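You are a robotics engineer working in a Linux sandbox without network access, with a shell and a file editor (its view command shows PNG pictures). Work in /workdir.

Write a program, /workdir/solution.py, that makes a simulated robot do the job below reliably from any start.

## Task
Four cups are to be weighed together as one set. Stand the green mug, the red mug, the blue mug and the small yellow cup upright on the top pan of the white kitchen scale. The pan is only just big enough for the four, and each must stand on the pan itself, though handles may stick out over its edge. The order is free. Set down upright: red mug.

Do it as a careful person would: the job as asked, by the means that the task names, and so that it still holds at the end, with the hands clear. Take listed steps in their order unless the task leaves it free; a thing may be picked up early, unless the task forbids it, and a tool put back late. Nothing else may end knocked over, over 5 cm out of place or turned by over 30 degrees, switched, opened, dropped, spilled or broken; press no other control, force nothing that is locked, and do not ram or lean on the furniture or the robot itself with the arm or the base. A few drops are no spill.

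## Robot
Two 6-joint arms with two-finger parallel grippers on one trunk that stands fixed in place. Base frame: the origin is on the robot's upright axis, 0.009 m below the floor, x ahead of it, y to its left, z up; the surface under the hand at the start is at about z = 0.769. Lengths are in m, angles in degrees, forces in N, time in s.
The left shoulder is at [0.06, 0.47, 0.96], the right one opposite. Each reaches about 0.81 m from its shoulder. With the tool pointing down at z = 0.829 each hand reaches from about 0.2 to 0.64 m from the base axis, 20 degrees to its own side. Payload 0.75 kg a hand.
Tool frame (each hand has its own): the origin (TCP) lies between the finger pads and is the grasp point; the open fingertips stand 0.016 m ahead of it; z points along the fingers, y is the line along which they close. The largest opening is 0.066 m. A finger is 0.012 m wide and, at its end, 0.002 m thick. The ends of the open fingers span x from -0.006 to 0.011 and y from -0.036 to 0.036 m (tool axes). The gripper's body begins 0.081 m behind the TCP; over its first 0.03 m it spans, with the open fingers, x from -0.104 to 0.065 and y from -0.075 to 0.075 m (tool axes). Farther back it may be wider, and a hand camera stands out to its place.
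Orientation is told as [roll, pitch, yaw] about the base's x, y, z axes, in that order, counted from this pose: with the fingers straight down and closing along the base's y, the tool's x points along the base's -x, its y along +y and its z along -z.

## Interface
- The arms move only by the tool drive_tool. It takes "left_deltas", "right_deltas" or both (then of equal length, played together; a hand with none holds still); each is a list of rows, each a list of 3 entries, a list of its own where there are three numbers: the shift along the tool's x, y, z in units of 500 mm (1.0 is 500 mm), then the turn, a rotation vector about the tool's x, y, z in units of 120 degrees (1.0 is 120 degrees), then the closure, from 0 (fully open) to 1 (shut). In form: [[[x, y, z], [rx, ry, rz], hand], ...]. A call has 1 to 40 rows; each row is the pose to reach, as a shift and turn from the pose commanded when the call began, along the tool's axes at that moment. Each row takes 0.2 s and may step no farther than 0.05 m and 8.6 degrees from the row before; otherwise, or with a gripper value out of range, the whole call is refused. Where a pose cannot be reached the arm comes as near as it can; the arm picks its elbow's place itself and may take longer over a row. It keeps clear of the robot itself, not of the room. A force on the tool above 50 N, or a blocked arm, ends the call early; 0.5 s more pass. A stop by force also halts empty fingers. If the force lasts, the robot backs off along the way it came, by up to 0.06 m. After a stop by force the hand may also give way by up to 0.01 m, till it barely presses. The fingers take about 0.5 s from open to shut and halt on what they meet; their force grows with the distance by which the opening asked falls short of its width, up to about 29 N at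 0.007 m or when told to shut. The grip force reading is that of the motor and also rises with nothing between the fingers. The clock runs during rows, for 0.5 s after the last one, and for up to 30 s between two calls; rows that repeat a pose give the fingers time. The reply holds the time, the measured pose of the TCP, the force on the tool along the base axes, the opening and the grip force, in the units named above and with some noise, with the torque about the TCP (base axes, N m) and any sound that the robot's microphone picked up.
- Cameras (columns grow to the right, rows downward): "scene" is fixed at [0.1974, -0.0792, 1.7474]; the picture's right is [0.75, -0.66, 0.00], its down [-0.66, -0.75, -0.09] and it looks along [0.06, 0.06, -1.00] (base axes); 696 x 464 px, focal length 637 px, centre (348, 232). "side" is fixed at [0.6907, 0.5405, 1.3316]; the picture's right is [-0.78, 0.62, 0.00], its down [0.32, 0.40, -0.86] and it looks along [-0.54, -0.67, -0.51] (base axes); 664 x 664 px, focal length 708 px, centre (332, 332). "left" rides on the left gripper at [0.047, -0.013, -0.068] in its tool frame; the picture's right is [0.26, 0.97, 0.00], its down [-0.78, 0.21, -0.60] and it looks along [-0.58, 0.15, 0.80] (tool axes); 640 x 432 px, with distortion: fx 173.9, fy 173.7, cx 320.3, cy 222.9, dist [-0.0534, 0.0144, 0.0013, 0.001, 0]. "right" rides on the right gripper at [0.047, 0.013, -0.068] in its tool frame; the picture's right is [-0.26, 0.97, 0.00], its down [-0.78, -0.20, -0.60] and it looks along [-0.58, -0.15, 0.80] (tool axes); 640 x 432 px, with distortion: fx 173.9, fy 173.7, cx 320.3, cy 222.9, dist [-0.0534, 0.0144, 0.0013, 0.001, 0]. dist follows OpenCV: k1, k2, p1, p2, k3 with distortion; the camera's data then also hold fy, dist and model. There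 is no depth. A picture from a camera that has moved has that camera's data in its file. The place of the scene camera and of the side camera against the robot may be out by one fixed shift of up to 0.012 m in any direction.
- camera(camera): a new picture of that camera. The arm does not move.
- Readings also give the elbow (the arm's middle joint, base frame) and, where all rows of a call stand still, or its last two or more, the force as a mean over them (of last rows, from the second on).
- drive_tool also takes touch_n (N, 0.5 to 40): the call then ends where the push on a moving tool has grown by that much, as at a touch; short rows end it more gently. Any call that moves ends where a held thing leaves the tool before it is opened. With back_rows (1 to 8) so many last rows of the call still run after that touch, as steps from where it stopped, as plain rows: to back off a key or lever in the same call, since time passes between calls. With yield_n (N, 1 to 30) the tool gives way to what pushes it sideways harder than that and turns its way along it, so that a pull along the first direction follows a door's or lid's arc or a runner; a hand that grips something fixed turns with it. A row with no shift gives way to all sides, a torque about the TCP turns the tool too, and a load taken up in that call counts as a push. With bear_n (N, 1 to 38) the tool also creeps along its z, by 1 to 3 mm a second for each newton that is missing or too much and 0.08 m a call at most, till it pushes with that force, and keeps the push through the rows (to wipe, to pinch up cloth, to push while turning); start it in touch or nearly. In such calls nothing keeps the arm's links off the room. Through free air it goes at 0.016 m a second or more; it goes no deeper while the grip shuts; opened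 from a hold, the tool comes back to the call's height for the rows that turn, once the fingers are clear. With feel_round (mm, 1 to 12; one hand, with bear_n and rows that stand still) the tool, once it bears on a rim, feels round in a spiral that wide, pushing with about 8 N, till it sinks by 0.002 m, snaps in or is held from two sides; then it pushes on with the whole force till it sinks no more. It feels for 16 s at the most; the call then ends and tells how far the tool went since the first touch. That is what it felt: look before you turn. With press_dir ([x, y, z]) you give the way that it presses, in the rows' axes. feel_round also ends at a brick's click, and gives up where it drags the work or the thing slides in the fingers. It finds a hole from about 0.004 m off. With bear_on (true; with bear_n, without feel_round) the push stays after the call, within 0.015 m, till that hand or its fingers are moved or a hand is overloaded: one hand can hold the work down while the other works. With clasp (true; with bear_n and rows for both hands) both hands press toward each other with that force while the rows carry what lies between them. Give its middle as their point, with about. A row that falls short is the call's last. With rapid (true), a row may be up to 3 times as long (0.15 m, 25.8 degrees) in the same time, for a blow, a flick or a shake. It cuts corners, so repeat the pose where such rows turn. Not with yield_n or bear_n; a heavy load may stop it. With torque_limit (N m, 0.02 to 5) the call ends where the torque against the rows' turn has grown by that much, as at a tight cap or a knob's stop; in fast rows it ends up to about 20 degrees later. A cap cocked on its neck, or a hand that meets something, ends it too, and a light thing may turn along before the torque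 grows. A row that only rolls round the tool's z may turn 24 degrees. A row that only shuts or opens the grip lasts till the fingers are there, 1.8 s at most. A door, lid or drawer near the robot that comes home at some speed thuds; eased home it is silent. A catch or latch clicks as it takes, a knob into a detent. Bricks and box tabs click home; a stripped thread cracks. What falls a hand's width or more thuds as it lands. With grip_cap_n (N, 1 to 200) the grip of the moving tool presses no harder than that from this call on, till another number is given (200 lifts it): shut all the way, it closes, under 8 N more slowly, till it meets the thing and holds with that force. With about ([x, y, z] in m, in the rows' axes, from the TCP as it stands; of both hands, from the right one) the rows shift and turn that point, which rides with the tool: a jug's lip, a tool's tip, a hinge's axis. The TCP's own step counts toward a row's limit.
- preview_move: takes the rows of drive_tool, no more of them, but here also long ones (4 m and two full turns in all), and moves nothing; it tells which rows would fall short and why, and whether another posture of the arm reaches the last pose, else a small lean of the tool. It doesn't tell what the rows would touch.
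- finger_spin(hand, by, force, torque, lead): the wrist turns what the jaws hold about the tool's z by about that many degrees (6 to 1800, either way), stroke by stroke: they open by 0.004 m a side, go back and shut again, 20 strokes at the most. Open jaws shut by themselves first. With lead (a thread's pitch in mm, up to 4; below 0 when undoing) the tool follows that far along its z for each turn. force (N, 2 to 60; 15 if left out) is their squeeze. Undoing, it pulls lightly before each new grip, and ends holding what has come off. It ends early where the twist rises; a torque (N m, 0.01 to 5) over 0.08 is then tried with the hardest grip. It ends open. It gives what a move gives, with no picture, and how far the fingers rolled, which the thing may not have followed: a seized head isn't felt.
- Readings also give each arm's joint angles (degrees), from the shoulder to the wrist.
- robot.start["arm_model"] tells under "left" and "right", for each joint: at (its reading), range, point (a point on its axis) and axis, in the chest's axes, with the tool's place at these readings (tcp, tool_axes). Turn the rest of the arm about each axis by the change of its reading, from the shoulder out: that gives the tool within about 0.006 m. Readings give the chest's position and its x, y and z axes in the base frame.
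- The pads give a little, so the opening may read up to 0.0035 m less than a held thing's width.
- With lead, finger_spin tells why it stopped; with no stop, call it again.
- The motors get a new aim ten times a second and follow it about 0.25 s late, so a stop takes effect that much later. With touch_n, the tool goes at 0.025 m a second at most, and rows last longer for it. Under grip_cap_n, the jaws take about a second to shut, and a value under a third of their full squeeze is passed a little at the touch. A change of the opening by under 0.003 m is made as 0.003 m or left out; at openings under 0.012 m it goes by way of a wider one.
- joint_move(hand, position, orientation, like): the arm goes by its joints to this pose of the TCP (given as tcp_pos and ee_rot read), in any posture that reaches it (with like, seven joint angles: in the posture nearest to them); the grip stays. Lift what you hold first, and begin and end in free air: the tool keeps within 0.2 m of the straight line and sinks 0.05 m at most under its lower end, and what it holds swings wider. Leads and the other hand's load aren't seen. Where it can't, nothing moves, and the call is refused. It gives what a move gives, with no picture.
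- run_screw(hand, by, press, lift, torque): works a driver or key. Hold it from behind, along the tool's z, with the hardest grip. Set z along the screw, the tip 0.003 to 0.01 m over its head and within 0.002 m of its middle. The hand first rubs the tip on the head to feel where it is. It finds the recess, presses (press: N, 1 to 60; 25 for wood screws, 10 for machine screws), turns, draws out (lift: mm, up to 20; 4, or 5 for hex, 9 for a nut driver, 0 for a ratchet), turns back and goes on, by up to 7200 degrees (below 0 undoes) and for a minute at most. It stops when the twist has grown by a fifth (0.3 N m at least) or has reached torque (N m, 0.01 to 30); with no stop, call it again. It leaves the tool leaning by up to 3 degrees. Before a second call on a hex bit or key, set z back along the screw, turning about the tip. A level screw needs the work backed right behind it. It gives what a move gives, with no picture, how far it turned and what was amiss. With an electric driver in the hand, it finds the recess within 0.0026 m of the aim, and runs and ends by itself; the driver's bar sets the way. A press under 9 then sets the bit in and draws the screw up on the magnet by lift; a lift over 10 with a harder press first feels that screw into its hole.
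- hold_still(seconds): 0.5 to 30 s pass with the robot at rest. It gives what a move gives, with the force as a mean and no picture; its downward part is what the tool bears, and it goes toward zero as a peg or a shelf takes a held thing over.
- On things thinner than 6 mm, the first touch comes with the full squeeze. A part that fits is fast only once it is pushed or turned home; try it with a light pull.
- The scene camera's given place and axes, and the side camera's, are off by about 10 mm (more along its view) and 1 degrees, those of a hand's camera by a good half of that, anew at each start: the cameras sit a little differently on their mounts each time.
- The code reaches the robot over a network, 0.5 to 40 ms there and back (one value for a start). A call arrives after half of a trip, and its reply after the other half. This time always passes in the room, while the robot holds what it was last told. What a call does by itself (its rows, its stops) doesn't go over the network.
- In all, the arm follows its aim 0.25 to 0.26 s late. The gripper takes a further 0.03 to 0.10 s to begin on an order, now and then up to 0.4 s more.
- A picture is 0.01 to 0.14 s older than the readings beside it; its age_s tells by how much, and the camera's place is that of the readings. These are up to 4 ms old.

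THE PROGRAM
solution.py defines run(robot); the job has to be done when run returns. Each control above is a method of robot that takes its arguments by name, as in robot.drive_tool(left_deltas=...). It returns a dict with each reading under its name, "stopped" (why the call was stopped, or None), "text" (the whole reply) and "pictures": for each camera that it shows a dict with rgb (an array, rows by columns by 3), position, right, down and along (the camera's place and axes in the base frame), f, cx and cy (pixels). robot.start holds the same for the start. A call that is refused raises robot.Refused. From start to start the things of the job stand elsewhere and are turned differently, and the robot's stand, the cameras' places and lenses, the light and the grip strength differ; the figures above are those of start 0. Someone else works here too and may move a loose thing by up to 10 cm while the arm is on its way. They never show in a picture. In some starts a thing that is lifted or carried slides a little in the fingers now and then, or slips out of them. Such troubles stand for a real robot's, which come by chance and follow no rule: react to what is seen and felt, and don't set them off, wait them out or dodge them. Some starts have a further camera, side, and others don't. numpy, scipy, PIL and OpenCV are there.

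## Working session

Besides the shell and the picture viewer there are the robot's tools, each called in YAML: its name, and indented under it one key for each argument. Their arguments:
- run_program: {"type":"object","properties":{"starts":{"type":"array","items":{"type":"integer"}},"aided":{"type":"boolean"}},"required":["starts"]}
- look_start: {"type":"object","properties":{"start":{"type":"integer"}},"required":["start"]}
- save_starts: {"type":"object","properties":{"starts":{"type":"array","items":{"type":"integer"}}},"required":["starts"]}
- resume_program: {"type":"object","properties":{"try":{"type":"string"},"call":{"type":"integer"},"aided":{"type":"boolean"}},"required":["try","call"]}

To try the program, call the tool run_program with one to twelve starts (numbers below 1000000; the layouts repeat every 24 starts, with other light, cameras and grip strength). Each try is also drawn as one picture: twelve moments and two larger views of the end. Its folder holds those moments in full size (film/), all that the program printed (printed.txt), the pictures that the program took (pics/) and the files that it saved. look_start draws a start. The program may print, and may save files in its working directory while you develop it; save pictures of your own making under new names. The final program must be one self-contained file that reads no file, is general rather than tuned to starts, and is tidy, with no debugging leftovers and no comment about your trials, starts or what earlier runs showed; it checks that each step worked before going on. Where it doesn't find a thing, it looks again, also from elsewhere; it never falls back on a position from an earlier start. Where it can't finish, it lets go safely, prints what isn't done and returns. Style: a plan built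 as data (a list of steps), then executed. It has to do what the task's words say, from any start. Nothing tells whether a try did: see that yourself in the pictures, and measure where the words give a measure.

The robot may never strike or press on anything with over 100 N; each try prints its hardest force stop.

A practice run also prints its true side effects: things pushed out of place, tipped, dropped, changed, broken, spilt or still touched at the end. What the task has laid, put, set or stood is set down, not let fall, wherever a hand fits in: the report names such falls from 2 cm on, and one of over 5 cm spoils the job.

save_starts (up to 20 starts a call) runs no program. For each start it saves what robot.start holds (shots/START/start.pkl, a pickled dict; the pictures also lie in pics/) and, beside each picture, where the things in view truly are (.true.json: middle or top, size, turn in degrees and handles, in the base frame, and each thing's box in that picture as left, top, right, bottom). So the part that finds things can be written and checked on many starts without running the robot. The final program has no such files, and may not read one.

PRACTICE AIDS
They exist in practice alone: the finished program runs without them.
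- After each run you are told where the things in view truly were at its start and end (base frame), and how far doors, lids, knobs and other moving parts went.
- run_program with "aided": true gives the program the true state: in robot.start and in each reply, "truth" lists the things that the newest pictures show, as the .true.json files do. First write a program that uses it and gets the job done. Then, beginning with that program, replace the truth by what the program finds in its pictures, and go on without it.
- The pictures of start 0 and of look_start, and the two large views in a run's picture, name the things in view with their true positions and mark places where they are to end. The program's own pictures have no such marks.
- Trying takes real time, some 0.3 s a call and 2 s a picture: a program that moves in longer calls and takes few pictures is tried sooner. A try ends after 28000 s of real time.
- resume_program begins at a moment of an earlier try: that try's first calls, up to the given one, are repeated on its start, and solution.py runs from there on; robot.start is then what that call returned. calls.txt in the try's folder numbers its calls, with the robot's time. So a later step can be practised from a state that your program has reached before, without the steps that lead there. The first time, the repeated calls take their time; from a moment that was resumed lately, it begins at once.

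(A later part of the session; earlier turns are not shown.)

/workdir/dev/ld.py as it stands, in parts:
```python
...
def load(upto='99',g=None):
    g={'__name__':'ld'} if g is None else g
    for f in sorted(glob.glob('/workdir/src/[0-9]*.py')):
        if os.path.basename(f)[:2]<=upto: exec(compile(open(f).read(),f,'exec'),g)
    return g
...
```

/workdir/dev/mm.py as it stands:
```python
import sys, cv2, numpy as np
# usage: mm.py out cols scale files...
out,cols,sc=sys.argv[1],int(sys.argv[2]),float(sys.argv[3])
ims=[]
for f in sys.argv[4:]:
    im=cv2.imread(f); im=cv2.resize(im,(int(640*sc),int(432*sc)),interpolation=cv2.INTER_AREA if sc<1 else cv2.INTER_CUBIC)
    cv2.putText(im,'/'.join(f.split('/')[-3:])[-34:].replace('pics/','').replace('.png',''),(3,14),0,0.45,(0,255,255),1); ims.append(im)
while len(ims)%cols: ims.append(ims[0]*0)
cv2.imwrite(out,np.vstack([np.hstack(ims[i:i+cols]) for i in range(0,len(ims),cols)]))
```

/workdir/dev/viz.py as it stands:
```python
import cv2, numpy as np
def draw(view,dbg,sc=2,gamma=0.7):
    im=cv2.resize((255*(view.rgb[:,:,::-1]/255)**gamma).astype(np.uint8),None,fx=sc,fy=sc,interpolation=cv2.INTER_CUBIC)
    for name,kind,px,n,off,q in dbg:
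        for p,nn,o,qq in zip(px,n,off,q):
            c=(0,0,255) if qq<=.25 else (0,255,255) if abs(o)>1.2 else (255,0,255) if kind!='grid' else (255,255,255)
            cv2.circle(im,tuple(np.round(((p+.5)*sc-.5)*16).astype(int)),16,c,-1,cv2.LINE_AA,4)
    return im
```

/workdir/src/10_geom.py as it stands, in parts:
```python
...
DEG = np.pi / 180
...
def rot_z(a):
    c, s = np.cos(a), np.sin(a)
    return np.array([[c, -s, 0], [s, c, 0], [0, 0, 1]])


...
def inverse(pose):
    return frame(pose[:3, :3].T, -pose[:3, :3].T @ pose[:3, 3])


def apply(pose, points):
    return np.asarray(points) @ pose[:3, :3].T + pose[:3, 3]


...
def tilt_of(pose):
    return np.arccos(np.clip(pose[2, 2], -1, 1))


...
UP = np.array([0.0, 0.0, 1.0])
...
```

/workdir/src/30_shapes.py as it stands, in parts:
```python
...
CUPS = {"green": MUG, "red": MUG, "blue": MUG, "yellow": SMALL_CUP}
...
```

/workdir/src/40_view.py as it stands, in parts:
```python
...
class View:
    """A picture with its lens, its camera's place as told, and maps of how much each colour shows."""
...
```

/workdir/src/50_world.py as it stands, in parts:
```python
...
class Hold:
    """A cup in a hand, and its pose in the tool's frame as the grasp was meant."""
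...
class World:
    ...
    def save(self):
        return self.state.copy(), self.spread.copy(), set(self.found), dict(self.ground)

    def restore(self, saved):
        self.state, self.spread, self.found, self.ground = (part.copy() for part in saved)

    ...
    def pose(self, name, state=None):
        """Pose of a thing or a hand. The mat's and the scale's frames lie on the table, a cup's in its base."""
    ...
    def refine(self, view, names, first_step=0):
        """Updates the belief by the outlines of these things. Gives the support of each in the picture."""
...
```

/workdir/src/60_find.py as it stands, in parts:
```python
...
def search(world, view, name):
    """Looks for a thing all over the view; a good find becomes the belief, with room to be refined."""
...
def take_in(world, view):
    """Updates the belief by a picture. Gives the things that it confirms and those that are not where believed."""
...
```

```bash
cd /workdir; ls runs | tail -8; grep -v '^  mv' runs/008_start1/trace.txt | cut -c1-200 | grep -n -A8 -E 'approach (green|blue)' | head -70
```

```text
006_start4
007_start0
008_start1
008_start2
008_start3
008_start4
008_start5
008_start6
4:approach green 0 right 0.1
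5-  v2 r [b162:1.0 g56:1.0 m175:0.9 r131:1.0 R80:0.9 s178:1.0 y85:1.0] miss= dT=[ 3.  15.6 -7.1]
6-  v3 r [b111:1.0 g147:1.0 m122:0.6 r31:1.0 R80:1.0 s119:1.0 y118:0.9] miss= dT=[  2.5 -10.8   3.2]
7-  v4 r [b50:1.0 g135:0.0 m57:0.6 r11:1.0 s92:1.0 y84:1.0] miss=g dT=[0.3 0.3 0.4]
8-TROUBLE the right hand does not see the green cup
9-stand_down
10-survey
11-  v5 s [b168:0.9 g182:0.9 m229:0.8 r166:0.7 s250:1.0 y118:1.0] miss=
12:approach green 0 right 0.1
13-  v6 r [g159:0.9 m17:1.0] miss= dT=[-0.  -2.1  1. ]
14-  v7 r [g152:0.9 m13:1.0] miss= dT=[-0.   0.2  0.3]
15-grip green 0 right 0.1
16-  v8 r [g144:1.0 m11:0.8] miss= dT=[0.4 0.3 0.1]
17-  v9 r [g104:1.0 m10:1.0] miss= dT=[-0.5  0.5 -0.4] held=[ 0.1 -0.   0.3  0.3  0.   0. ] tilt=0.3 sc=[-180.7  261.4  -21.5] true=[-180.4  260.7  -21. ] 0
18-lift green 0 right 0.1
19-  v10 r [g104:1.0 m13:1.0] miss= dT=[ 0.1 -0.6  0.3] held=[0.  0.1 0.2 0.2 0.  0. ] tilt=0.5 sc=[-180.3  258.8   13.3] true=[-180.3  259.3   12. ] 1
20-carry green 0 right 0.1
--
80:approach blue 3 right 0.1
81-  v50 r [b146:0.7 g29:0.3 m30:1.0 r77:1.0 s19:1.0 y21:1.0] miss=g dT=[-0.7  0.8 -0. ]
82-  v51 r [b134:0.6 m25:1.0 r37:1.0 s11:1.0] miss= dT=[ 0.2  0.3 -0.6]
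83-grip blue 3 right 0.1
84-  v52 r [b127:0.4 m14:1.0 r9:1.0 s1:1.0] miss=b dT=[ 0.2 -0.2 -0.1]
85-TROUBLE the right hand does not see the blue cup
86-stand_down
87-survey
88-  v53 s [b168:1.0 g149:0.5 m228:0.8 r148:0.9 s149:1.0 y118:1.0] miss=
89:approach blue 3 right 0.1
90-  v54 r [b146:0.7 g25:0.3 m29:1.0 r74:1.0 s25:1.0] miss=g dT=[-0.5  0.1  0.8]
91-  v55 r [b135:0.6 m25:1.0 r35:1.0 s10:1.0] miss= dT=[ 0.3 -0.  -0.6]
92-grip blue 3 right 0.1
93-  v56 r [b128:0.4 m14:1.0 r10:1.0 s3:1.0] miss=b dT=[ 0.3 -0.   0. ]
94-TROUBLE the right hand does not see the blue cup
95-stand_down
96-survey
97-  v57 s [b168:0.9 g149:0.5 m228:0.8 r148:0.9 s148:1.0 y118:1.0] miss=
98:approach blue 3 right 0.1
99-  v58 r [b147:0.7 g28:0.4 m28:1.0 r74:1.0 s19:1.0] miss=g dT=[-0.4  0.3  0.4]
100-  v59 r [b137:0.6 m25:1.0 r36:1.0 s9:1.0] miss= dT=[ 0.4 -0.1  0. ]
101-grip blue 3 right 0.1
102-  v60 r [b128:0.4 m15:1.0 r9:1.0 s3:1.0] miss=b dT=[ 0.1 -0.3 -0.1]
103-TROUBLE the right hand does not see the blue cup
104-stand_down
105-survey
106-  v61 s [b168:1.0 g149:0.5 m224:0.8 r148:0.9 s148:1.0 y118:1.0] miss=
107:approach blue 3 right 0.1
108-  v62 r [b148:0.7 g29:0.3 m30:1.0 r75:1.0 s19:1.0] miss=g dT=[-0.5  0.3  0.4]
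109-  v63 r [b135:0.6 m26:1.0 r36:1.0 s10:1.0] miss= dT=[ 0.1  0.1 -0.3]
110-grip blue 3 right 0.1
111-  v64 r [b127:0.4 m15:1.0 r10:1.0 s2:1.0] miss=b dT=[ 0.2 -0.1 -0.1]
112-TROUBLE the right hand does not see the blue cup
113-stand_down
114-survey
115-  v65 s [b168:1.0 g149:0.5 m225:0.8 r148:0.9 s148:1.0 y118:1.0] miss=
116:approach blue 3 right 0.1
117-  v66 r [b145:0.7 g28:0.4 m29:1.0 r73:1.0 s17:1.0] miss=g dT=[-0.5  0.1  0.5]
118-  v67 r [b135:0.6 m25:1.0 r35:1.0 s10:1.0] miss= dT=[ 0.3 -0.  -0.4]
119-grip blue 3 right 0.1
120-  v68 r [b129:0.4 m15:1.0 r10:1.0 s3:1.0] miss=b dT=[ 0.2 -0.1  0. ]
121-TROUBLE the right hand does not see the blue cup
122-stand_down
123-survey
124-  v69 s [b168:1.0 g149:0.5 m223:0.8 r148:0.9 s148:1.0 y118:1.0] miss=
125:approach blue 3 right 0.1
126-  v70 r [b147:0.7 g27:0.4 m28:1.0 r73:1.0 s21:1.0] miss=g dT=[-0.3 -0.1  0.8]
127-  v71 r [b135:0.5 m25:1.0 r35:1.0 s10:1.0] miss= dT=[ 0.1  0.2 -0.8]
128-grip blue 3 right 0.1
129-  v72 r [b127:0.4 m15:1.0 r10:1.0 s3:1.0] miss=b dT=[ 0.4 -0.1  0.1]
130-TROUBLE the right hand does not see the blue cup
131-stand_down
```

```bash
cd /workdir; grep -v '^  mv' runs/008_start3/trace.txt | cut -c1-200 | grep -B22 -A14 'TROUBLE the red cup does not settle' | head -60; grep -h 'REPLY' runs/008*/trace.txt | cut -c1-200 | sort | uniq -c
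```

```text
stand_down
survey
  v1 s [b176:0.9 g149:0.9 m206:1.0 r178:0.9 s244:1.0 y118:1.0] miss=
approach red 1 right 0.1
  v2 r [b150:1.0 g101:1.0 m197:0.8 r129:0.9 R80:0.9 s190:1.0 y118:1.0] miss= dT=[17.7 -9.6 -0.3]
  v3 r [b157:0.8 g149:0.8 m231:0.9 r145:0.8 R80:0.8 s108:1.0 y65:1.0] miss= dT=[-2.9  0.2 -0.2]
  v4 r [b95:1.0 g140:0.9 m178:0.8 r132:0.8 s59:1.0 y48:1.0] miss= dT=[-0.2  0.3 -0.4]
grip red 1 right 0.1
  v5 r [b86:1.0 g132:0.9 m109:0.8 r132:0.7 s21:0.8 y33:1.0] miss= dT=[ 0.  -0.   0.2]
  v6 r [m117:0.7 r100:0.6 s30:1.0] miss= dT=[-0. -0. -0.] held=[-0.   1.5  0.6  1.6  0.4 -1.8] tilt=1.9 sc=[-153.9 -238.1  -20.3] true=[-154.2 -237.4  -22. ] 1
lift red 1 right 0.1
  v7 r [m153:0.7 r96:0.7 s1:1.0] miss= dT=[ 0.1  0.1 -0. ] held=[ 0.2  1.8  1.1  0.8 -3.1 -1.2] tilt=3.2 sc=[-157.1 -235.8   14.1] true=[-154.5 -237.4    7. ] 4
carry red 1 right 0.1
  v8 s [b177:0.9 g149:0.8 m203:1.0 r179:0.9 s243:1.0 y118:1.0] miss= held=[ 0.2  1.8  1.2  0.8 -3.1 -1.2] tilt=3.2 sc=[-157.1 -235.6   14.2] true=[-154.5 -237.4    7. ] 4
  v9 r [b146:1.0 m223:0.6 r96:0.9 s97:1.0] miss= dT=[-1.8  2.1  1. ] held=[ 0.   1.6  1.3  0.4 -3.2 -1.3] tilt=0.3 sc=[ 22.  -63.4  17.1] true=[ 21.7 -63.   15. ] 1
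  v10 r [b168:1.0 m217:0.7 r96:1.0 s110:1.0] miss= dT=[ 0.1  0.  -0.3] held=[ 0.   1.5  1.4  0.5 -3.2 -1.4] tilt=0.3 sc=[ 41.3 -41.2  17.1] true=[ 41.4 -40.7  15. ] 1
set_down red 1 right 0.1
  v11 r [b171:1.0 m220:0.6 r96:1.0 s105:1.0] miss= dT=[-0.2  0.3  0. ] held=[ 0.   1.5  1.5  0.5 -3.3 -1.4] tilt=0.5 sc=[ 40.  -41.4   3.5] true=[ 40.2 -40.9   1. ] 1
  v12 r [b171:1.0 m208:0.6 r96:1.0 s105:1.0] miss= dT=[ 0.2 -0.3 -0.1] held=[ 0.   1.5  1.5  0.6 -3.3 -1.4] tilt=0.3 sc=[ 40.7 -41.1   2.7] true=[ 40.4 -40.6   1. ] 1
  v13 r [b171:1.0 m202:0.6 r97:1.0 s105:1.0] miss= dT=[-0.   0.1  0.1] held=[ 0.1  1.5  1.5  0.6 -3.2 -1.3] tilt=0.2 sc=[ 41.  -41.5   2.7] true=[ 41.4 -40.7   1. ] 1
  v14 r [b171:1.0 m198:0.6 r97:1.0 s104:1.0] miss= dT=[-0.2  0.  -0.1] held=[ 0.   1.5  1.5  0.6 -3.3 -1.3] tilt=0.2 sc=[ 42.  -43.2   4.2] true=[ 42.2 -42.8   2. ] 1
  v15 r [b170:1.0 m206:0.7 r97:1.0 s109:1.0] miss= dT=[ 0.1 -0.   0.1] held=[ 0.1  1.5  1.5  0.6 -3.2 -1.4] tilt=1.1 sc=[ 46.4 -39.7   9.8] true=[ 45.6 -39.2   8. ] 1
TROUBLE the red cup does not settle over its place
stand_down
  v16 r [b170:1.0 m205:0.6 r97:1.0 s109:1.0] miss= dT=[-0.  0.  0.] held=[ 0.1  1.5  1.5  0.6 -3.3 -1.3] tilt=1.0 sc=[ 46.4 -39.6   9.9] true=[ 45.6 -39.2   8. ] 1
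  v17 r [b169:1.0 m225:0.6 r97:1.0 s114:1.0 y1:0.0] miss= dT=[ 0.2 -0.1 -0.3] held=[ 0.1  1.5  1.5  0.6 -3.3 -1.3] tilt=0.3 sc=[ 47.5 -37.8  16.9] true=[ 46.8 -37.3  16. ] 1
  v18 r [m146:0.7 r100:0.6 s27:1.0] miss= dT=[-0.7 -1.  -0.3] held=[ 1.3  2.  14.2 -0.5 -5.8 -0. ] tilt=2.8 sc=[-117.9 -233.8    1.2] true=[-114.1 -235.6   -5. ] 3
  v19 r [m131:0.7 r100:0.6 s39:1.0] miss= dT=[ 0.5 -0.1 -0.2] held=[ 1.3  2.  14.2 -0.5 -5.8  0. ] tilt=0.5 sc=[-141.6 -243.2  -13.8] true=[-140.1 -243.9  -16. ] 1
  v20 r [m150:0.8 r101:0.6 s42:1.0] miss= dT=[0.  0.3 0.4] held=[ 1.4  1.9 14.3 -0.4 -5.3 -0. ] tilt=0.5 sc=[-141.1 -240.5  -20.2] true=[-140.1 -241.   -22. ] 0
  v21 r [m152:0.7 r101:0.6 s43:1.0] miss= dT=[-0.3 -0.3 -0.2] held=[ 1.4  1.9 14.5 -0.5 -4.8  0. ] tilt=0.7 sc=[-140.2 -240.5  -20.5] true=[-139.1 -241.1  -21. ] 0
  v22 r [b110:1.0 g132:1.0 m138:0.8 r128:0.7 s30:0.6 y10:1.0] miss= dT=[ 0.4 -0.6  0.4]
survey
  v23 s [b177:0.9 g149:0.9 m200:1.0 r176:0.9 s243:1.0 y118:1.0] miss=
approach red 1 right 0.1
  v24 r [b135:0.9 g150:0.8 m216:0.9 r144:0.8 s91:1.0 y59:1.0] miss= dT=[ 0.2  0.3 -0.2]
  v25 r [b110:1.0 g138:0.9 m170:0.8 r133:0.7 s53:1.0 y31:1.0] miss= dT=[-0.2 -0.  -0.1]
grip red 1 right 0.1
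      1   REPLY stopped in row 13 (right hand): the held thing left the tool; the commanded pose is now the measured one [('stopped in row 13 (right hand)', 'the held thing left the tool; the commanded pose i
      1   REPLY stopped in row 7 (right hand): the held thing left the tool; the commanded pose is now the measured one [('stopped in row 7 (right hand)', 'the held thing left the tool; the commanded pose is 
```

```bash
cd /workdir; python3 dev/mm.py /tmp/m.png 2 1.2 runs/008_start1/v051.jpg runs/008_start1/v052.jpg runs/008_start3/v011.jpg runs/008_start3/v018.jpg; grep -A14 -m1 '^set_down red' runs/008_start3/trace.txt | grep mv | cut -c1-220
```

```text
  mv r n6 dq=[ 0.1  0.4  1.6 -0.2 -2.  -0.1] miss=[0.02, 0.28, -0.31, 0.09, 0.41, -0.15] [-0.8  0.  -1.1] op=0.0034 t=57.7
  mv r n2 dq=[ 0.  -0.4  0.4 -0.2 -0.5  0.1] miss=[0.1, 0.31, -0.19, 0.08, 0.08, 0.01] [-0.9  1.  -2. ] op=0.0034 t=59.5
  mv r n2 dq=[-0.  -0.3  0.2 -0.1 -0.1  0.1] miss=[0.1, 0.26, -0.06, -0.03, -0.05, 0.02] [-0.6  0.6 -2.2] op=0.0034 t=61.2
  mv r n2 dq=[-0.  -0.3  0.1  0.1 -0.   0. ] miss=[-0.2, -0.13, 0.39, 0.09, -0.23, 0.0] [ 0.7 -1.6 -0.8] op=0.0034 t=62.9
  mv r n2 dq=[ 0.2 -0.  -0.1 -0.2 -0.   0. ] miss=[-0.13, -0.29, -0.22, 0.05, -0.53, -0.12] [3.2 1.4 3.9] op=0.0034 t=64.6
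  mv r n2 dq=[ 0.   1.3 -3.8 -0.1  3.5  0.5] miss=[0.12, 0.0, -0.18, -0.06, -0.22, 0.03] [0.4 1.7 0.9] op=0.0034 t=67.9
```

View /tmp/m.png

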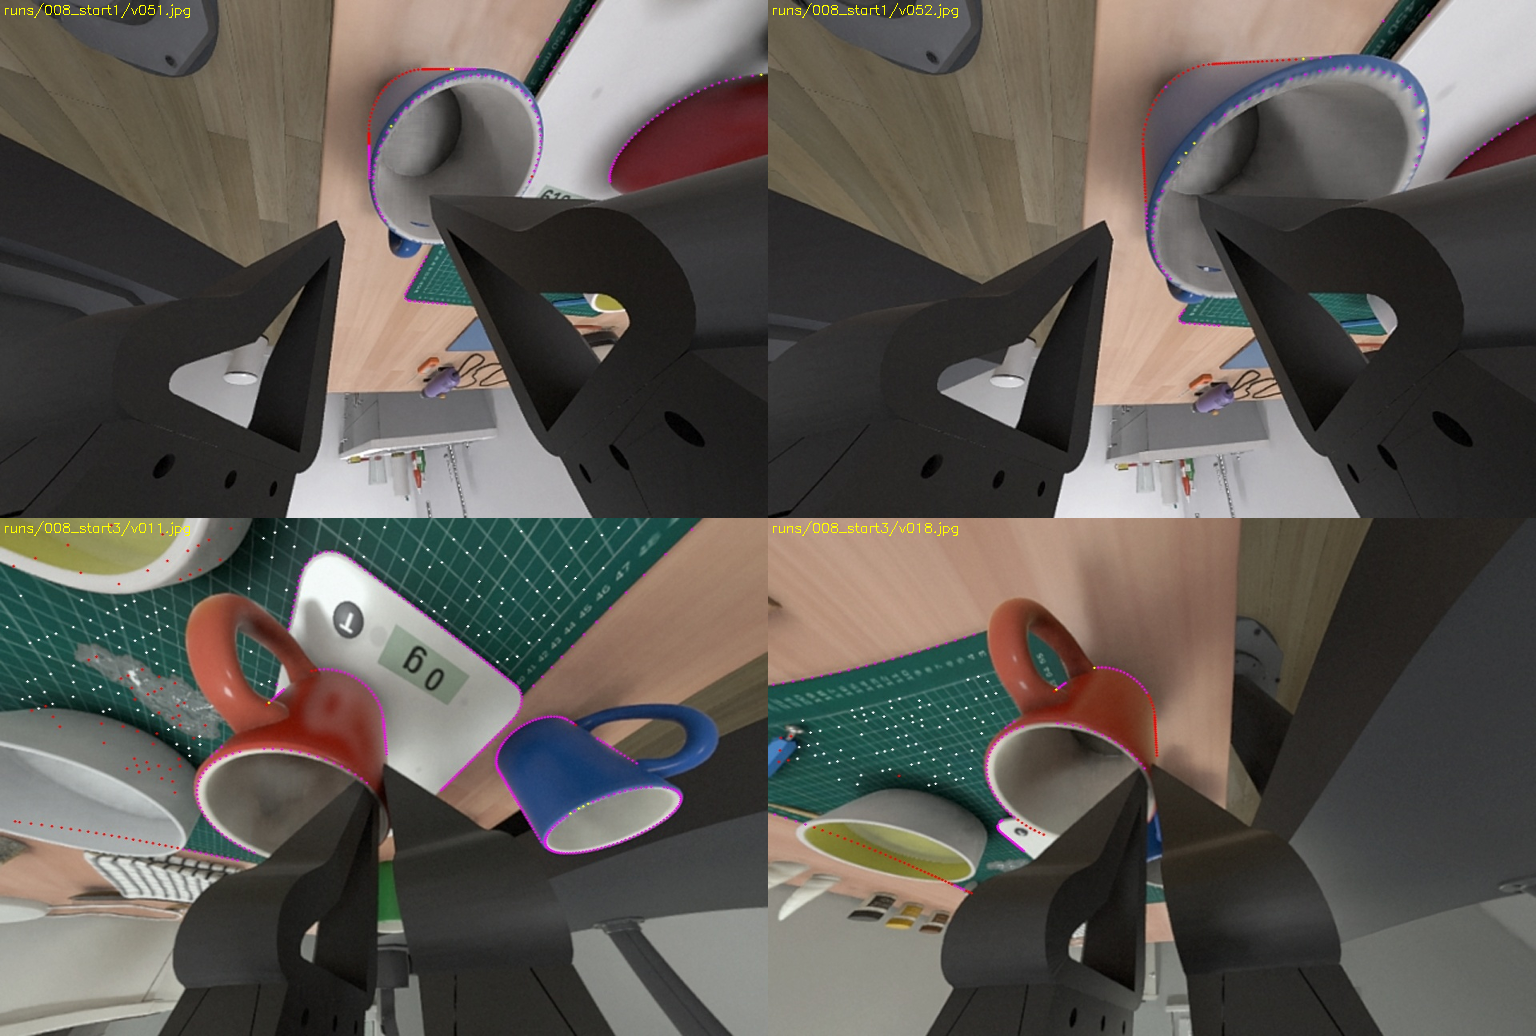

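```bash
cd /workdir; cat > dev/b3.py <<'EOF'
import re,glob,sys,numpy as np
np.set_printoptions(precision=1,suppress=True,linewidth=200)
D={}
for f in sorted(glob.glob(sys.argv[1]+'/trace.txt')):
    cup=act=None; per={}
    for l in open(f):
        w=l.split()
        if w and w[0] in('approach','grip','lift','carry','set_down','release'): act,cup=w[0],w[1]
        m=re.search(r'v\d+ [lr] .*tilt=(\S+) sc=\[(.*?)\] true=\[(.*?)\] (\d+)',l)
        if m and act=='set_down':
            e=np.array(m[2].split(),float)-np.array(m[3].split(),float); per.setdefault(cup,[]).append(e); last=(cup,np.array(m[2].split(),float)[2],np.array(m[3].split(),float)[2])
    print(f.split('/')[1],{k[0]:(np.mean(v,0).round(1).tolist(),len(v)) for k,v in per.items()})
    for k,v in per.items(): D.setdefault(k,[]).append(np.mean(v,0))
for k,v in D.items(): print(k,np.mean(v,0),np.std(v,0))
EOF
python3 dev/b3.py 'runs/008*'
python3 - <<'EOF'
import pickle,cv2,numpy as np,glob
ims=[]
for f,(x,y) in (('runs/008_start1/v052.pkl',(400,20)),('runs/008_start3/v011.pkl',(140,160)),('runs/007_start0/v074.pkl',(80,60))):
    im=pickle.load(open(f,'rb'))['pic']['rgb'][y:y+140,x:x+170,::-1]; ims.append(cv2.resize(np.ascontiguousarray(im),None,fx=3,fy=3,interpolation=cv2.INTER_CUBIC))
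cv2.imwrite('/tmp/m.png',np.hstack(ims))
EOF
```

```text
008_start1 {'g': ([0.5, -0.6, 0.5], 3), 'r': ([0.0, 0.4, 0.5], 3), 'y': ([0.1, 0.3, 0.3], 5)}
008_start2 {'r': ([0.5, -0.4, 1.6], 6), 'y': ([0.4, -0.8, 1.0], 5), 'b': ([-0.1, -0.5, 0.0], 2), 'g': ([0.5, -1.4, 1.1], 3)}
008_start3 {'r': ([-0.2, -0.1, 1.8], 15), 'g': ([0.3, -0.7, 1.7], 5), 'b': ([-0.2, 0.1, 0.8], 7), 'y': ([0.8, -0.3, 0.7], 3)}
008_start4 {'r': ([0.6, 0.5, 1.2], 4), 'y': ([1.1, 0.8, 0.4], 6), 'b': ([0.5, 0.7, 0.2], 6), 'g': ([0.8, 0.1, 0.7], 4)}
008_start5 {'r': ([-1.2, 0.5, 0.3], 3), 'g': ([-1.5, 0.9, 0.6], 2), 'b': ([-0.3, -0.1, 0.2], 3), 'y': ([-0.6, 0.2, 0.6], 4)}
008_start6 {'r': ([0.3, -0.5, 0.8], 5), 'g': ([-0.8, -0.5, -0.9], 3), 'b': ([-0.3, -0.4, 0.3], 5), 'y': ([1.8, -3.9, 3.2], 6)}
green [-0.  -0.4  0.6] [0.8 0.7 0.8]
red [0.  0.1 1. ] [0.6 0.4 0.6]
yellow [ 0.6 -0.6  1. ] [0.8 1.5 1. ]
blue [-0.1 -0.1  0.3] [0.3 0.4 0.3]
```

View /tmp/m.png

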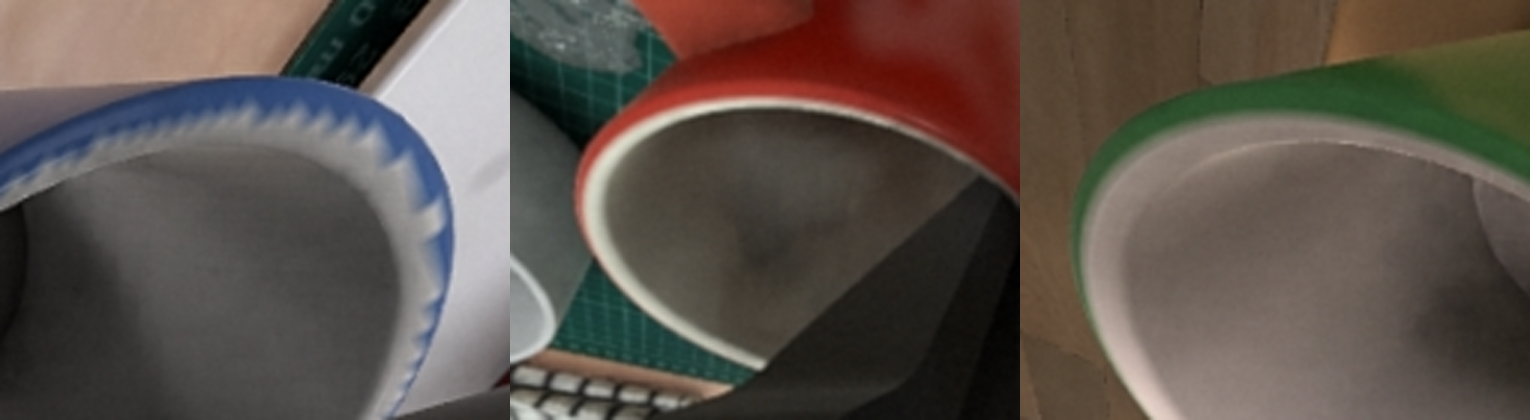

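```bash
cd /workdir; export OMP_NUM_THREADS=1; cat > dev/rp.py <<'EOF'
"""replay logged looks: rp.py 'runs/008*' [-v]"""
import sys; sys.path.insert(0,'dev')
from ld import *
from viz import draw
load('60',globals())
np.set_printoptions(linewidth=200,precision=1,suppress=True)
def getw(f):
    d=pickle.load(open(f,'rb')); w=World.__new__(World); w.__dict__.update(pickle.loads(d['world'])); w.hold=d['hold'] and Hold(*d['hold']); w.debug=[]
    return d,w,View(d['camera'],d['pic'],d['opening'])
def errs(w,tr):
    sc=[t for t in tr if t['name']=='kitchen scale pan']; out={}
    if not sc or 'scale' not in w.found: return out
    for c in CUPS:
        nm={'yellow':'weighing cup','blue':'rinsing mug'}.get(c,'mug'); rel=[]
        if c not in w.found: continue
        for t in tr:
            if t['name']==nm:
                a=np.radians(t['yaw']); p=np.array(t['centre'][:2])-(0.018*np.array([np.cos(a),np.sin(a)]) if 'mug' in nm else 0)
                rel.append((np.append(rot_z(-np.radians(sc[0]['yaw']))[:2,:2]@(p-sc[0]['top'][:2]),t['foot_top_z'][0]-sc[0]['top'][2]),t))
        P=inverse(w.pose('scale'))@w.pose(c); me=apply(P,CUPS[c].height/2*UP)-[0,.018,.021]; me[2]=P[2,3]-.021-CUPS[c].base_radius*.9*np.sin(tilt_of(P))
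        if rel:
            p,t=min(rel,key=lambda r:np.linalg.norm(r[0]-me)); out[c]=(1e3*(me-p),tilt_of(P)/DEG-t['tilt'])
    return out
def one(f):
    d,w,v=getw(f); t=time.time(); conf,miss=take_in(w,v)[:2]; t=time.time()-t
    w2=w.save(); sup=w.refine(v,w.found); res={}
    for name,kind,px,n,off,q in w.debug:
        g=(q>.25)&(abs(off)<2.5)
        if name in CUPS and g.sum()>5: res.setdefault((name,kind),[]).append(off[g].mean())
    w.restore(w2)
    return f,d['camera'],w.hold and w.hold.cup,conf,miss,{k:(s.matched,s.expected) for k,s in sup.items()},errs(w,d['truth']),t,res
if __name__=='__main__':
    from multiprocessing import Pool
    fs=sorted(glob.glob(sys.argv[1]+'/v*.pkl'))
    R=Pool(2).map(one,fs,8); pickle.dump(R,open('/tmp/rp.pkl','wb'))
    print(len(R),'looks; mean time',round(np.mean([r[7] for r in R]),2))
    for c in CUPS:
        E=np.array([[*r[6][c][0],r[6][c][1],r[5][c][0]/r[5][c][1]*100] for r in R if r[2]==c and r[1]!='scene' and c in r[6] and c in r[3]])
        print(c,len(E),'mean',E.mean(0),'sd',E.std(0),'max',abs(E).max(0),'min support',E[:,4].min().round())
    for r in R:
        bad={c:(e[0].round(1).tolist(),round(e[1],1)) for c,e in r[6].items() if c==r[2] and r[1]!='scene' and (abs(e[0]).max()>5 or abs(e[1])>3)}
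        if bad or (r[4]-{'mat'} and '-m' in sys.argv): print(r[0][5:],r[1],'held',r[2],'miss',{k:r[5].get(k) for k in r[4]},bad)
EOF
python3 dev/rp.py 'runs/008*' -m | cut -c1-170 | head -60
```

```text
470 looks; mean time 0.97
green 47 mean [ 0.1 -0.2  0.6 -0.1 81.7] sd [ 1.   0.8  0.9  0.5 15. ] max [  2.7   1.8   3.3   1.1 100. ] min support 48.0
red 67 mean [-0.1 -0.3  1.4 -0.1 87.5] sd [ 1.1  0.7  2.8  0.6 13.5] max [  4.1   1.9  21.9   1.  100. ] min support 46.0
blue 43 mean [-0.  -0.2  0.2  0.1 82.5] sd [ 0.9  0.8  0.7  0.8 10.3] max [ 4.2  1.8  3.5  3.5 96.8] min support 61.0
yellow 54 mean [ 0.7 -0.5  0.9 -1.  91.3] sd [0.9 1.6 1.  1.9 9.7] max [  2.7   4.3   3.6   5.9 100. ] min support 71.0
008_start1/v004.pkl right held None miss {'green': (5, 135)} {}
008_start1/v050.pkl right held None miss {'green': (9, 29)} {}
008_start1/v052.pkl right held None miss {'blue': (50, 127)} {}
008_start1/v054.pkl right held None miss {'green': (8, 25)} {}
008_start1/v056.pkl right held None miss {'blue': (54, 128)} {}
008_start1/v058.pkl right held None miss {'green': (10, 28)} {}
008_start1/v060.pkl right held None miss {'blue': (50, 128)} {}
008_start1/v062.pkl right held None miss {'green': (10, 30)} {}
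008_start1/v064.pkl right held None miss {'blue': (50, 127)} {}
008_start1/v066.pkl right held None miss {'green': (10, 28)} {}
008_start1/v068.pkl right held None miss {'blue': (50, 129)} {}
008_start1/v070.pkl right held None miss {'green': (10, 27)} {}
008_start1/v072.pkl right held None miss {'blue': (49, 127)} {}
008_start1/v074.pkl right held None miss {'green': (9, 26)} {}
008_start1/v076.pkl right held None miss {'blue': (51, 127)} {}
008_start1/v078.pkl right held None miss {'green': (8, 25)} {}
008_start1/v080.pkl right held None miss {'blue': (52, 127)} {}
008_start1/v082.pkl right held None miss {'green': (11, 28)} {}
008_start1/v084.pkl right held None miss {'blue': (51, 129)} {}
008_start1/v086.pkl right held None miss {'green': (10, 28)} {}
008_start1/v088.pkl right held None miss {'blue': (51, 128)} {}
008_start1/v090.pkl right held None miss {'green': (11, 29)} {}
008_start1/v092.pkl right held None miss {'blue': (56, 129)} {}
008_start2/v021.pkl left held None miss {'green': (30, 77)} {}
008_start2/v022.pkl left held None miss {'green': (8, 44)} {}
008_start2/v023.pkl left held None miss {'green': (0, 30)} {}
008_start2/v024.pkl left held yellow miss {'green': (1, 30)} {}
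008_start2/v025.pkl left held yellow miss {'green': (4, 40)} {}
008_start2/v026.pkl scene held yellow miss {'green': (33, 172)} {}
008_start3/v007.pkl right held red miss {} {'red': ([-1.5, -0.8, 5.3], np.float64(-0.8))}
008_start3/v035.pkl right held red miss {} {'red': ([-0.5, -0.8, 5.0], np.float64(-0.3))}
008_start4/v004.pkl right held None miss {'red': (3, 142)} {}
008_start4/v028.pkl scene held yellow miss {'green': (54, 164)} {}
008_start4/v033.pkl left held yellow miss {'red': (37, 63)} {}
008_start5/v007.pkl right held red miss {} {'red': ([-3.2, -1.4, 21.9], np.float64(-0.4))}
008_start5/v030.pkl right held green miss {'red': (15, 51)} {}
008_start5/v042.pkl right held blue miss {} {'blue': ([4.2, -0.9, -1.3], np.float64(3.5))}
008_start5/v063.pkl left held yellow miss {'blue': (17, 60)} {}
008_start5/v064.pkl left held yellow miss {'blue': (22, 63)} {}
008_start5/v066.pkl left held yellow miss {'blue': (22, 55)} {}
008_start6/v026.pkl scene held green miss {'yellow': (27, 90)} {}
008_start6/v027.pkl right held green miss {'red': (21, 59)} {}
008_start6/v055.pkl right held None miss {'red': (5, 21)} {}
008_start6/v058.pkl right held yellow miss {'red': (7, 19)} {}
008_start6/v061.pkl right held yellow miss {} {'yellow': ([1.8, -3.1, 2.5], np.float64(-4.8))}
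008_start6/v062.pkl right held yellow miss {} {'yellow': ([1.5, -3.8, 2.2], np.float64(-4.3))}
008_start6/v063.pkl right held yellow miss {} {'yellow': ([2.3, -3.4, 3.6], np.float64(-5.9))}
008_start6/v064.pkl right held yellow miss {} {'yellow': ([1.8, -4.0, 3.1], np.float64(-5.6))}
008_start6/v065.pkl right held yellow miss {} {'yellow': ([2.1, -4.3, 3.1], np.float64(-5.7))}
008_start6/v066.pkl right held yellow miss {} {'yellow': ([2.1, -4.2, 3.2], np.float64(-5.7))}
008_start6/v067.pkl right held yellow miss {} {'yellow': ([1.3, -4.1, 2.6], np.float64(-5.6))}
```

```bash
cd /workdir; grep -E -A3 '  v[67] ' runs/008_start5/trace.txt | grep -v mv | cut -c1-200; grep -E '  v(5[6-9]|6[0-9]) ' runs/008_start6/trace.txt | cut -c1-200;  grep -E '  v(2[0-7]) ' runs/008_start2/trace.txt | cut -c1-100; python3 dev/mm.py /tmp/m.png 3 0.85 runs/008_start5/v00{6,7}.jpg runs/008_start6/v0{59,64}.jpg runs/008_start2/v02{1,3}.jpg
```

```text
  v6 r [m240:0.9 r93:1.0] miss= dT=[0.1 0.2 0.2] held=[ 0.1  0.2 -0.3 -0.9  0.2 -2.2] tilt=0.6 sc=[-136.3 -240.7  -20.2] true=[-133.7 -241.2  -21. ] 1
lift red 1 right 0.1
  v7 r [m264:0.9 r93:0.5 s27:1.0] miss= dT=[ 0.1 -0.2  0. ] held=[ 0.2 -0.  -0.3  0.8  1.9 -2.7] tilt=2.6 sc=[-133.6 -244.9   14.4] true=[-131.9 -241.9   -9. ] 3
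carry red 1 right 0.1
  v8 s [b172:0.8 g158:1.0 m229:0.9 r175:0.4 s238:1.0 y118:1.0] miss= held=[ 0.2 -0.  -0.3  0.8  1.9 -2.7] tilt=2.6 sc=[-133.5 -245.    14.4] true=[-131.9 -241.9   -9. ] 3
  REPLY stopped in row 13 (right hand): the held thing left the tool; the commanded pose is now the measured one [('stopped in row 13 (right hand)', 'the held thing left the tool; the commanded pose i
  v56 r [g12:0.8 m9:0.4 r7:0.1 s19:1.0 y90:0.6] miss= dT=[ 0.2 -0.2 -0.3]
  v57 r [b34:1.0 g12:1.0 m5:0.0 r11:0.7 s18:1.0 y74:0.9] miss= dT=[0.2 0.5 0.5] held=[ 0.1  0.4 -0.2 -0.5 -3.2 -1.2] tilt=3.2 sc=[-162.6    5.5  -20. ] true=[-163.8    8.7  -21. ] 1
  v58 r [b41:1.0 g42:1.0 m5:0.2 r19:0.4 s15:1.0 y74:0.8] miss=r dT=[ 0.9 -0.2 -1.4] held=[ 0.1  0.5 -0.4 -0.1 -3.5 -1.1] tilt=0.8 sc=[-164.1    5.8   12.2] true=[-166.8    8.8   12. ] 3
  v59 s [b158:0.7 g168:0.9 m395:0.9 r138:0.8 s177:1.0 y90:0.3] miss= held=[ 0.1  0.5 -0.3 -0.1 -3.5 -1.1] tilt=0.8 sc=[-164.2    5.8   12.2] true=[-166.8    8.8   12. ] 3
  v60 r [g50:0.8 m52:1.0 r10:1.0 s40:1.0 y75:0.8] miss= dT=[-0.6  0.6  0.8] held=[-0.1  0.8 -0.2 -0.9 -5.2 -1.3] tilt=1.8 sc=[-71.7  52.1  16.7] true=[-74.1  56.6  15. ] 3
  v61 r [g59:0.9 m54:1.0 r11:1.0 s71:1.0 y75:0.8] miss= dT=[0.1 0.5 0. ] held=[-0.   0.7 -0.5 -0.6 -5.4 -1.3] tilt=0.2 sc=[-41.7  42.3  16.6] true=[-43.4  45.5  14. ] 5
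  v62 r [g38:0.8 m30:1.0 r3:1.0 s70:1.0 y47:0.8] miss= dT=[-0.1 -0.1 -0.1] held=[-0.1  0.9 -0.4 -0.6 -5.8 -1.3] tilt=0.7 sc=[-42.1  39.5   4.6] true=[-43.5  43.5   2. ] 5
  v63 r [g43:0.8 m40:1.0 r4:1.0 s69:1.0 y47:0.8] miss= dT=[-0.1 -0.   0.1] held=[-0.1  1.1 -0.3 -0.5 -6.  -1.3] tilt=0.1 sc=[-41.1  42.1   4.7] true=[-43.4  45.5   1. ] 6
  v64 r [g36:0.8 m36:1.0 r2:1.0 s69:1.0 y75:0.8] miss= dT=[0.  0.1 0.1] held=[ 0.   0.7 -0.9 -0.4 -5.7 -1.3] tilt=0.4 sc=[-41.6  42.8   2.3] true=[-43.4  46.5  -1. ] 6
  v65 r [g36:0.7 m40:1.0 r2:1.0 s69:1.0 y47:0.8] miss= dT=[-0. -0.  0.] held=[-0.   0.8 -0.9 -0.5 -5.9 -1.3] tilt=0.3 sc=[-41.3  42.4   2.3] true=[-43.4  46.5  -1. ] 6
  v66 r [g36:0.8 m41:1.0 r2:1.0 s69:1.0 y47:0.8] miss= dT=[-0.  0. -0.] held=[-0.   0.8 -0.9 -0.5 -5.9 -1.3] tilt=0.3 sc=[-41.3  42.4   2.3] true=[-43.4  46.5  -1. ] 6
  v67 r [g36:0.8 m41:1.0 r2:1.0 s69:1.0 y75:0.7] miss= dT=[0. 0. 0.] held=[-0.   0.9 -0.6 -0.3 -5.7 -1.3] tilt=0.4 sc=[-41.1  42.6   1.8] true=[-42.4  46.5  -1. ] 6
  v68 r [b33:1.0 g14:1.0 m57:0.9 s86:1.0 y63:1.0] miss= dT=[ 0.7 -1.2  0.3]
  v69 r [b59:0.9 g111:0.9 m192:0.8 r3:0.7 s109:1.0 y81:1.0] miss= dT=[-0.9  0.4 -0.6]
  v20 l [b60:0.9 g143:0.8 L80:0.8 m238:0.9 r181:0.9 s147:1.0 y102:1.0] miss= dT=[ 3.1 -9.   0.7]
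  v21 l [b114:1.0 g78:0.4 L80:0.5 m179:1.0 r83:1.0 s131:1.0 y118:1.0] miss=g dT=[ 0.4  0.8 -1.2]
  v22 l [b17:1.0 g45:0.2 m131:1.0 r23:1.0 s116:1.0 y100:1.0] miss=g dT=[-0.1  1.1 -0. ]
  v23 l [g30:0.0 m103:1.0 s99:1.0 y91:1.0] miss=g dT=[-0.2  0.   1.3]
  v24 l [b4:1.0 g30:0.0 m93:1.0 s101:1.0 y65:1.0] miss=g dT=[0.2 0.2 0.2] held=[ 0.4 -1.  -1.2 -1.1 
  v25 l [b4:1.0 g41:0.0 m111:1.0 r24:1.0 s97:1.0 y65:1.0] miss=g dT=[ 0.5 -0.  -1.1] held=[ 0.3 -1.6
  v26 s [b175:0.8 g172:0.2 m194:0.9 r178:0.9 s219:1.0 y118:0.4] miss=g held=[ 0.3 -1.6 -1.4 -1.5 -0.
  v27 l [g59:1.0 m259:0.8 r61:1.0 s69:1.0 y64:1.0] miss= dT=[-0.9 -0.7  0. ] held=[-0.3 -1.8 -1.7 -1
```

View /tmp/m.png

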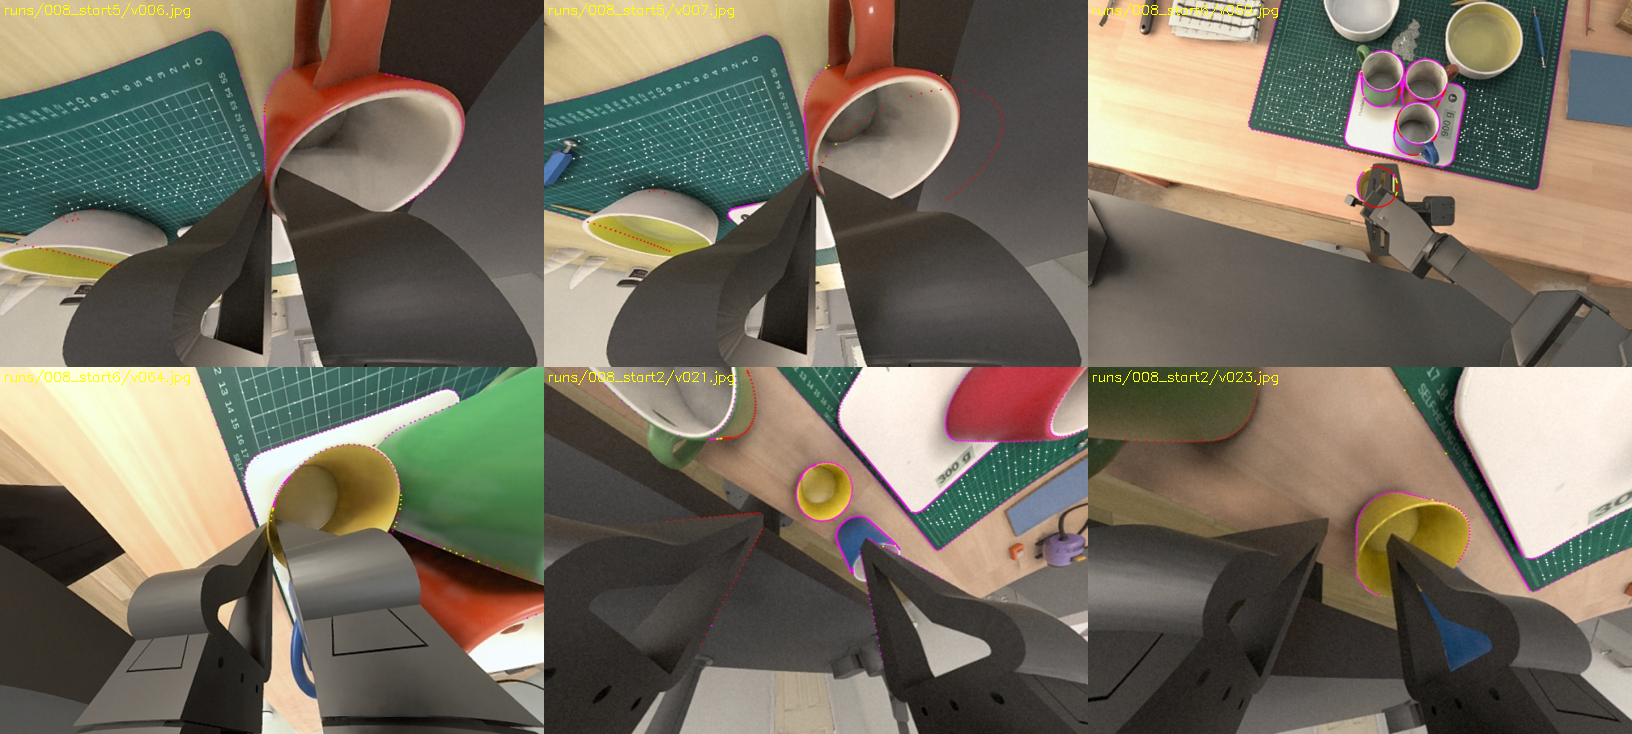

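```bash
cd /workdir; python3 - <<'EOF'
import pickle,cv2,numpy as np,glob
ims=[]
for f,(x,y) in (('runs/008_start6/v064.pkl',(305,80)),('runs/008_start6/v056.pkl',(305,80)),('runs/008_start2/v023.pkl',(300,135))):
    im=pickle.load(open(f,'rb'))['pic']['rgb'][y:y+160,x:x+175,::-1]; ims.append(cv2.resize(np.ascontiguousarray(im),None,fx=3,fy=3,interpolation=cv2.INTER_CUBIC))
cv2.imwrite('/tmp/m.png',np.hstack(ims))
EOF
```

```text
(no output)
```

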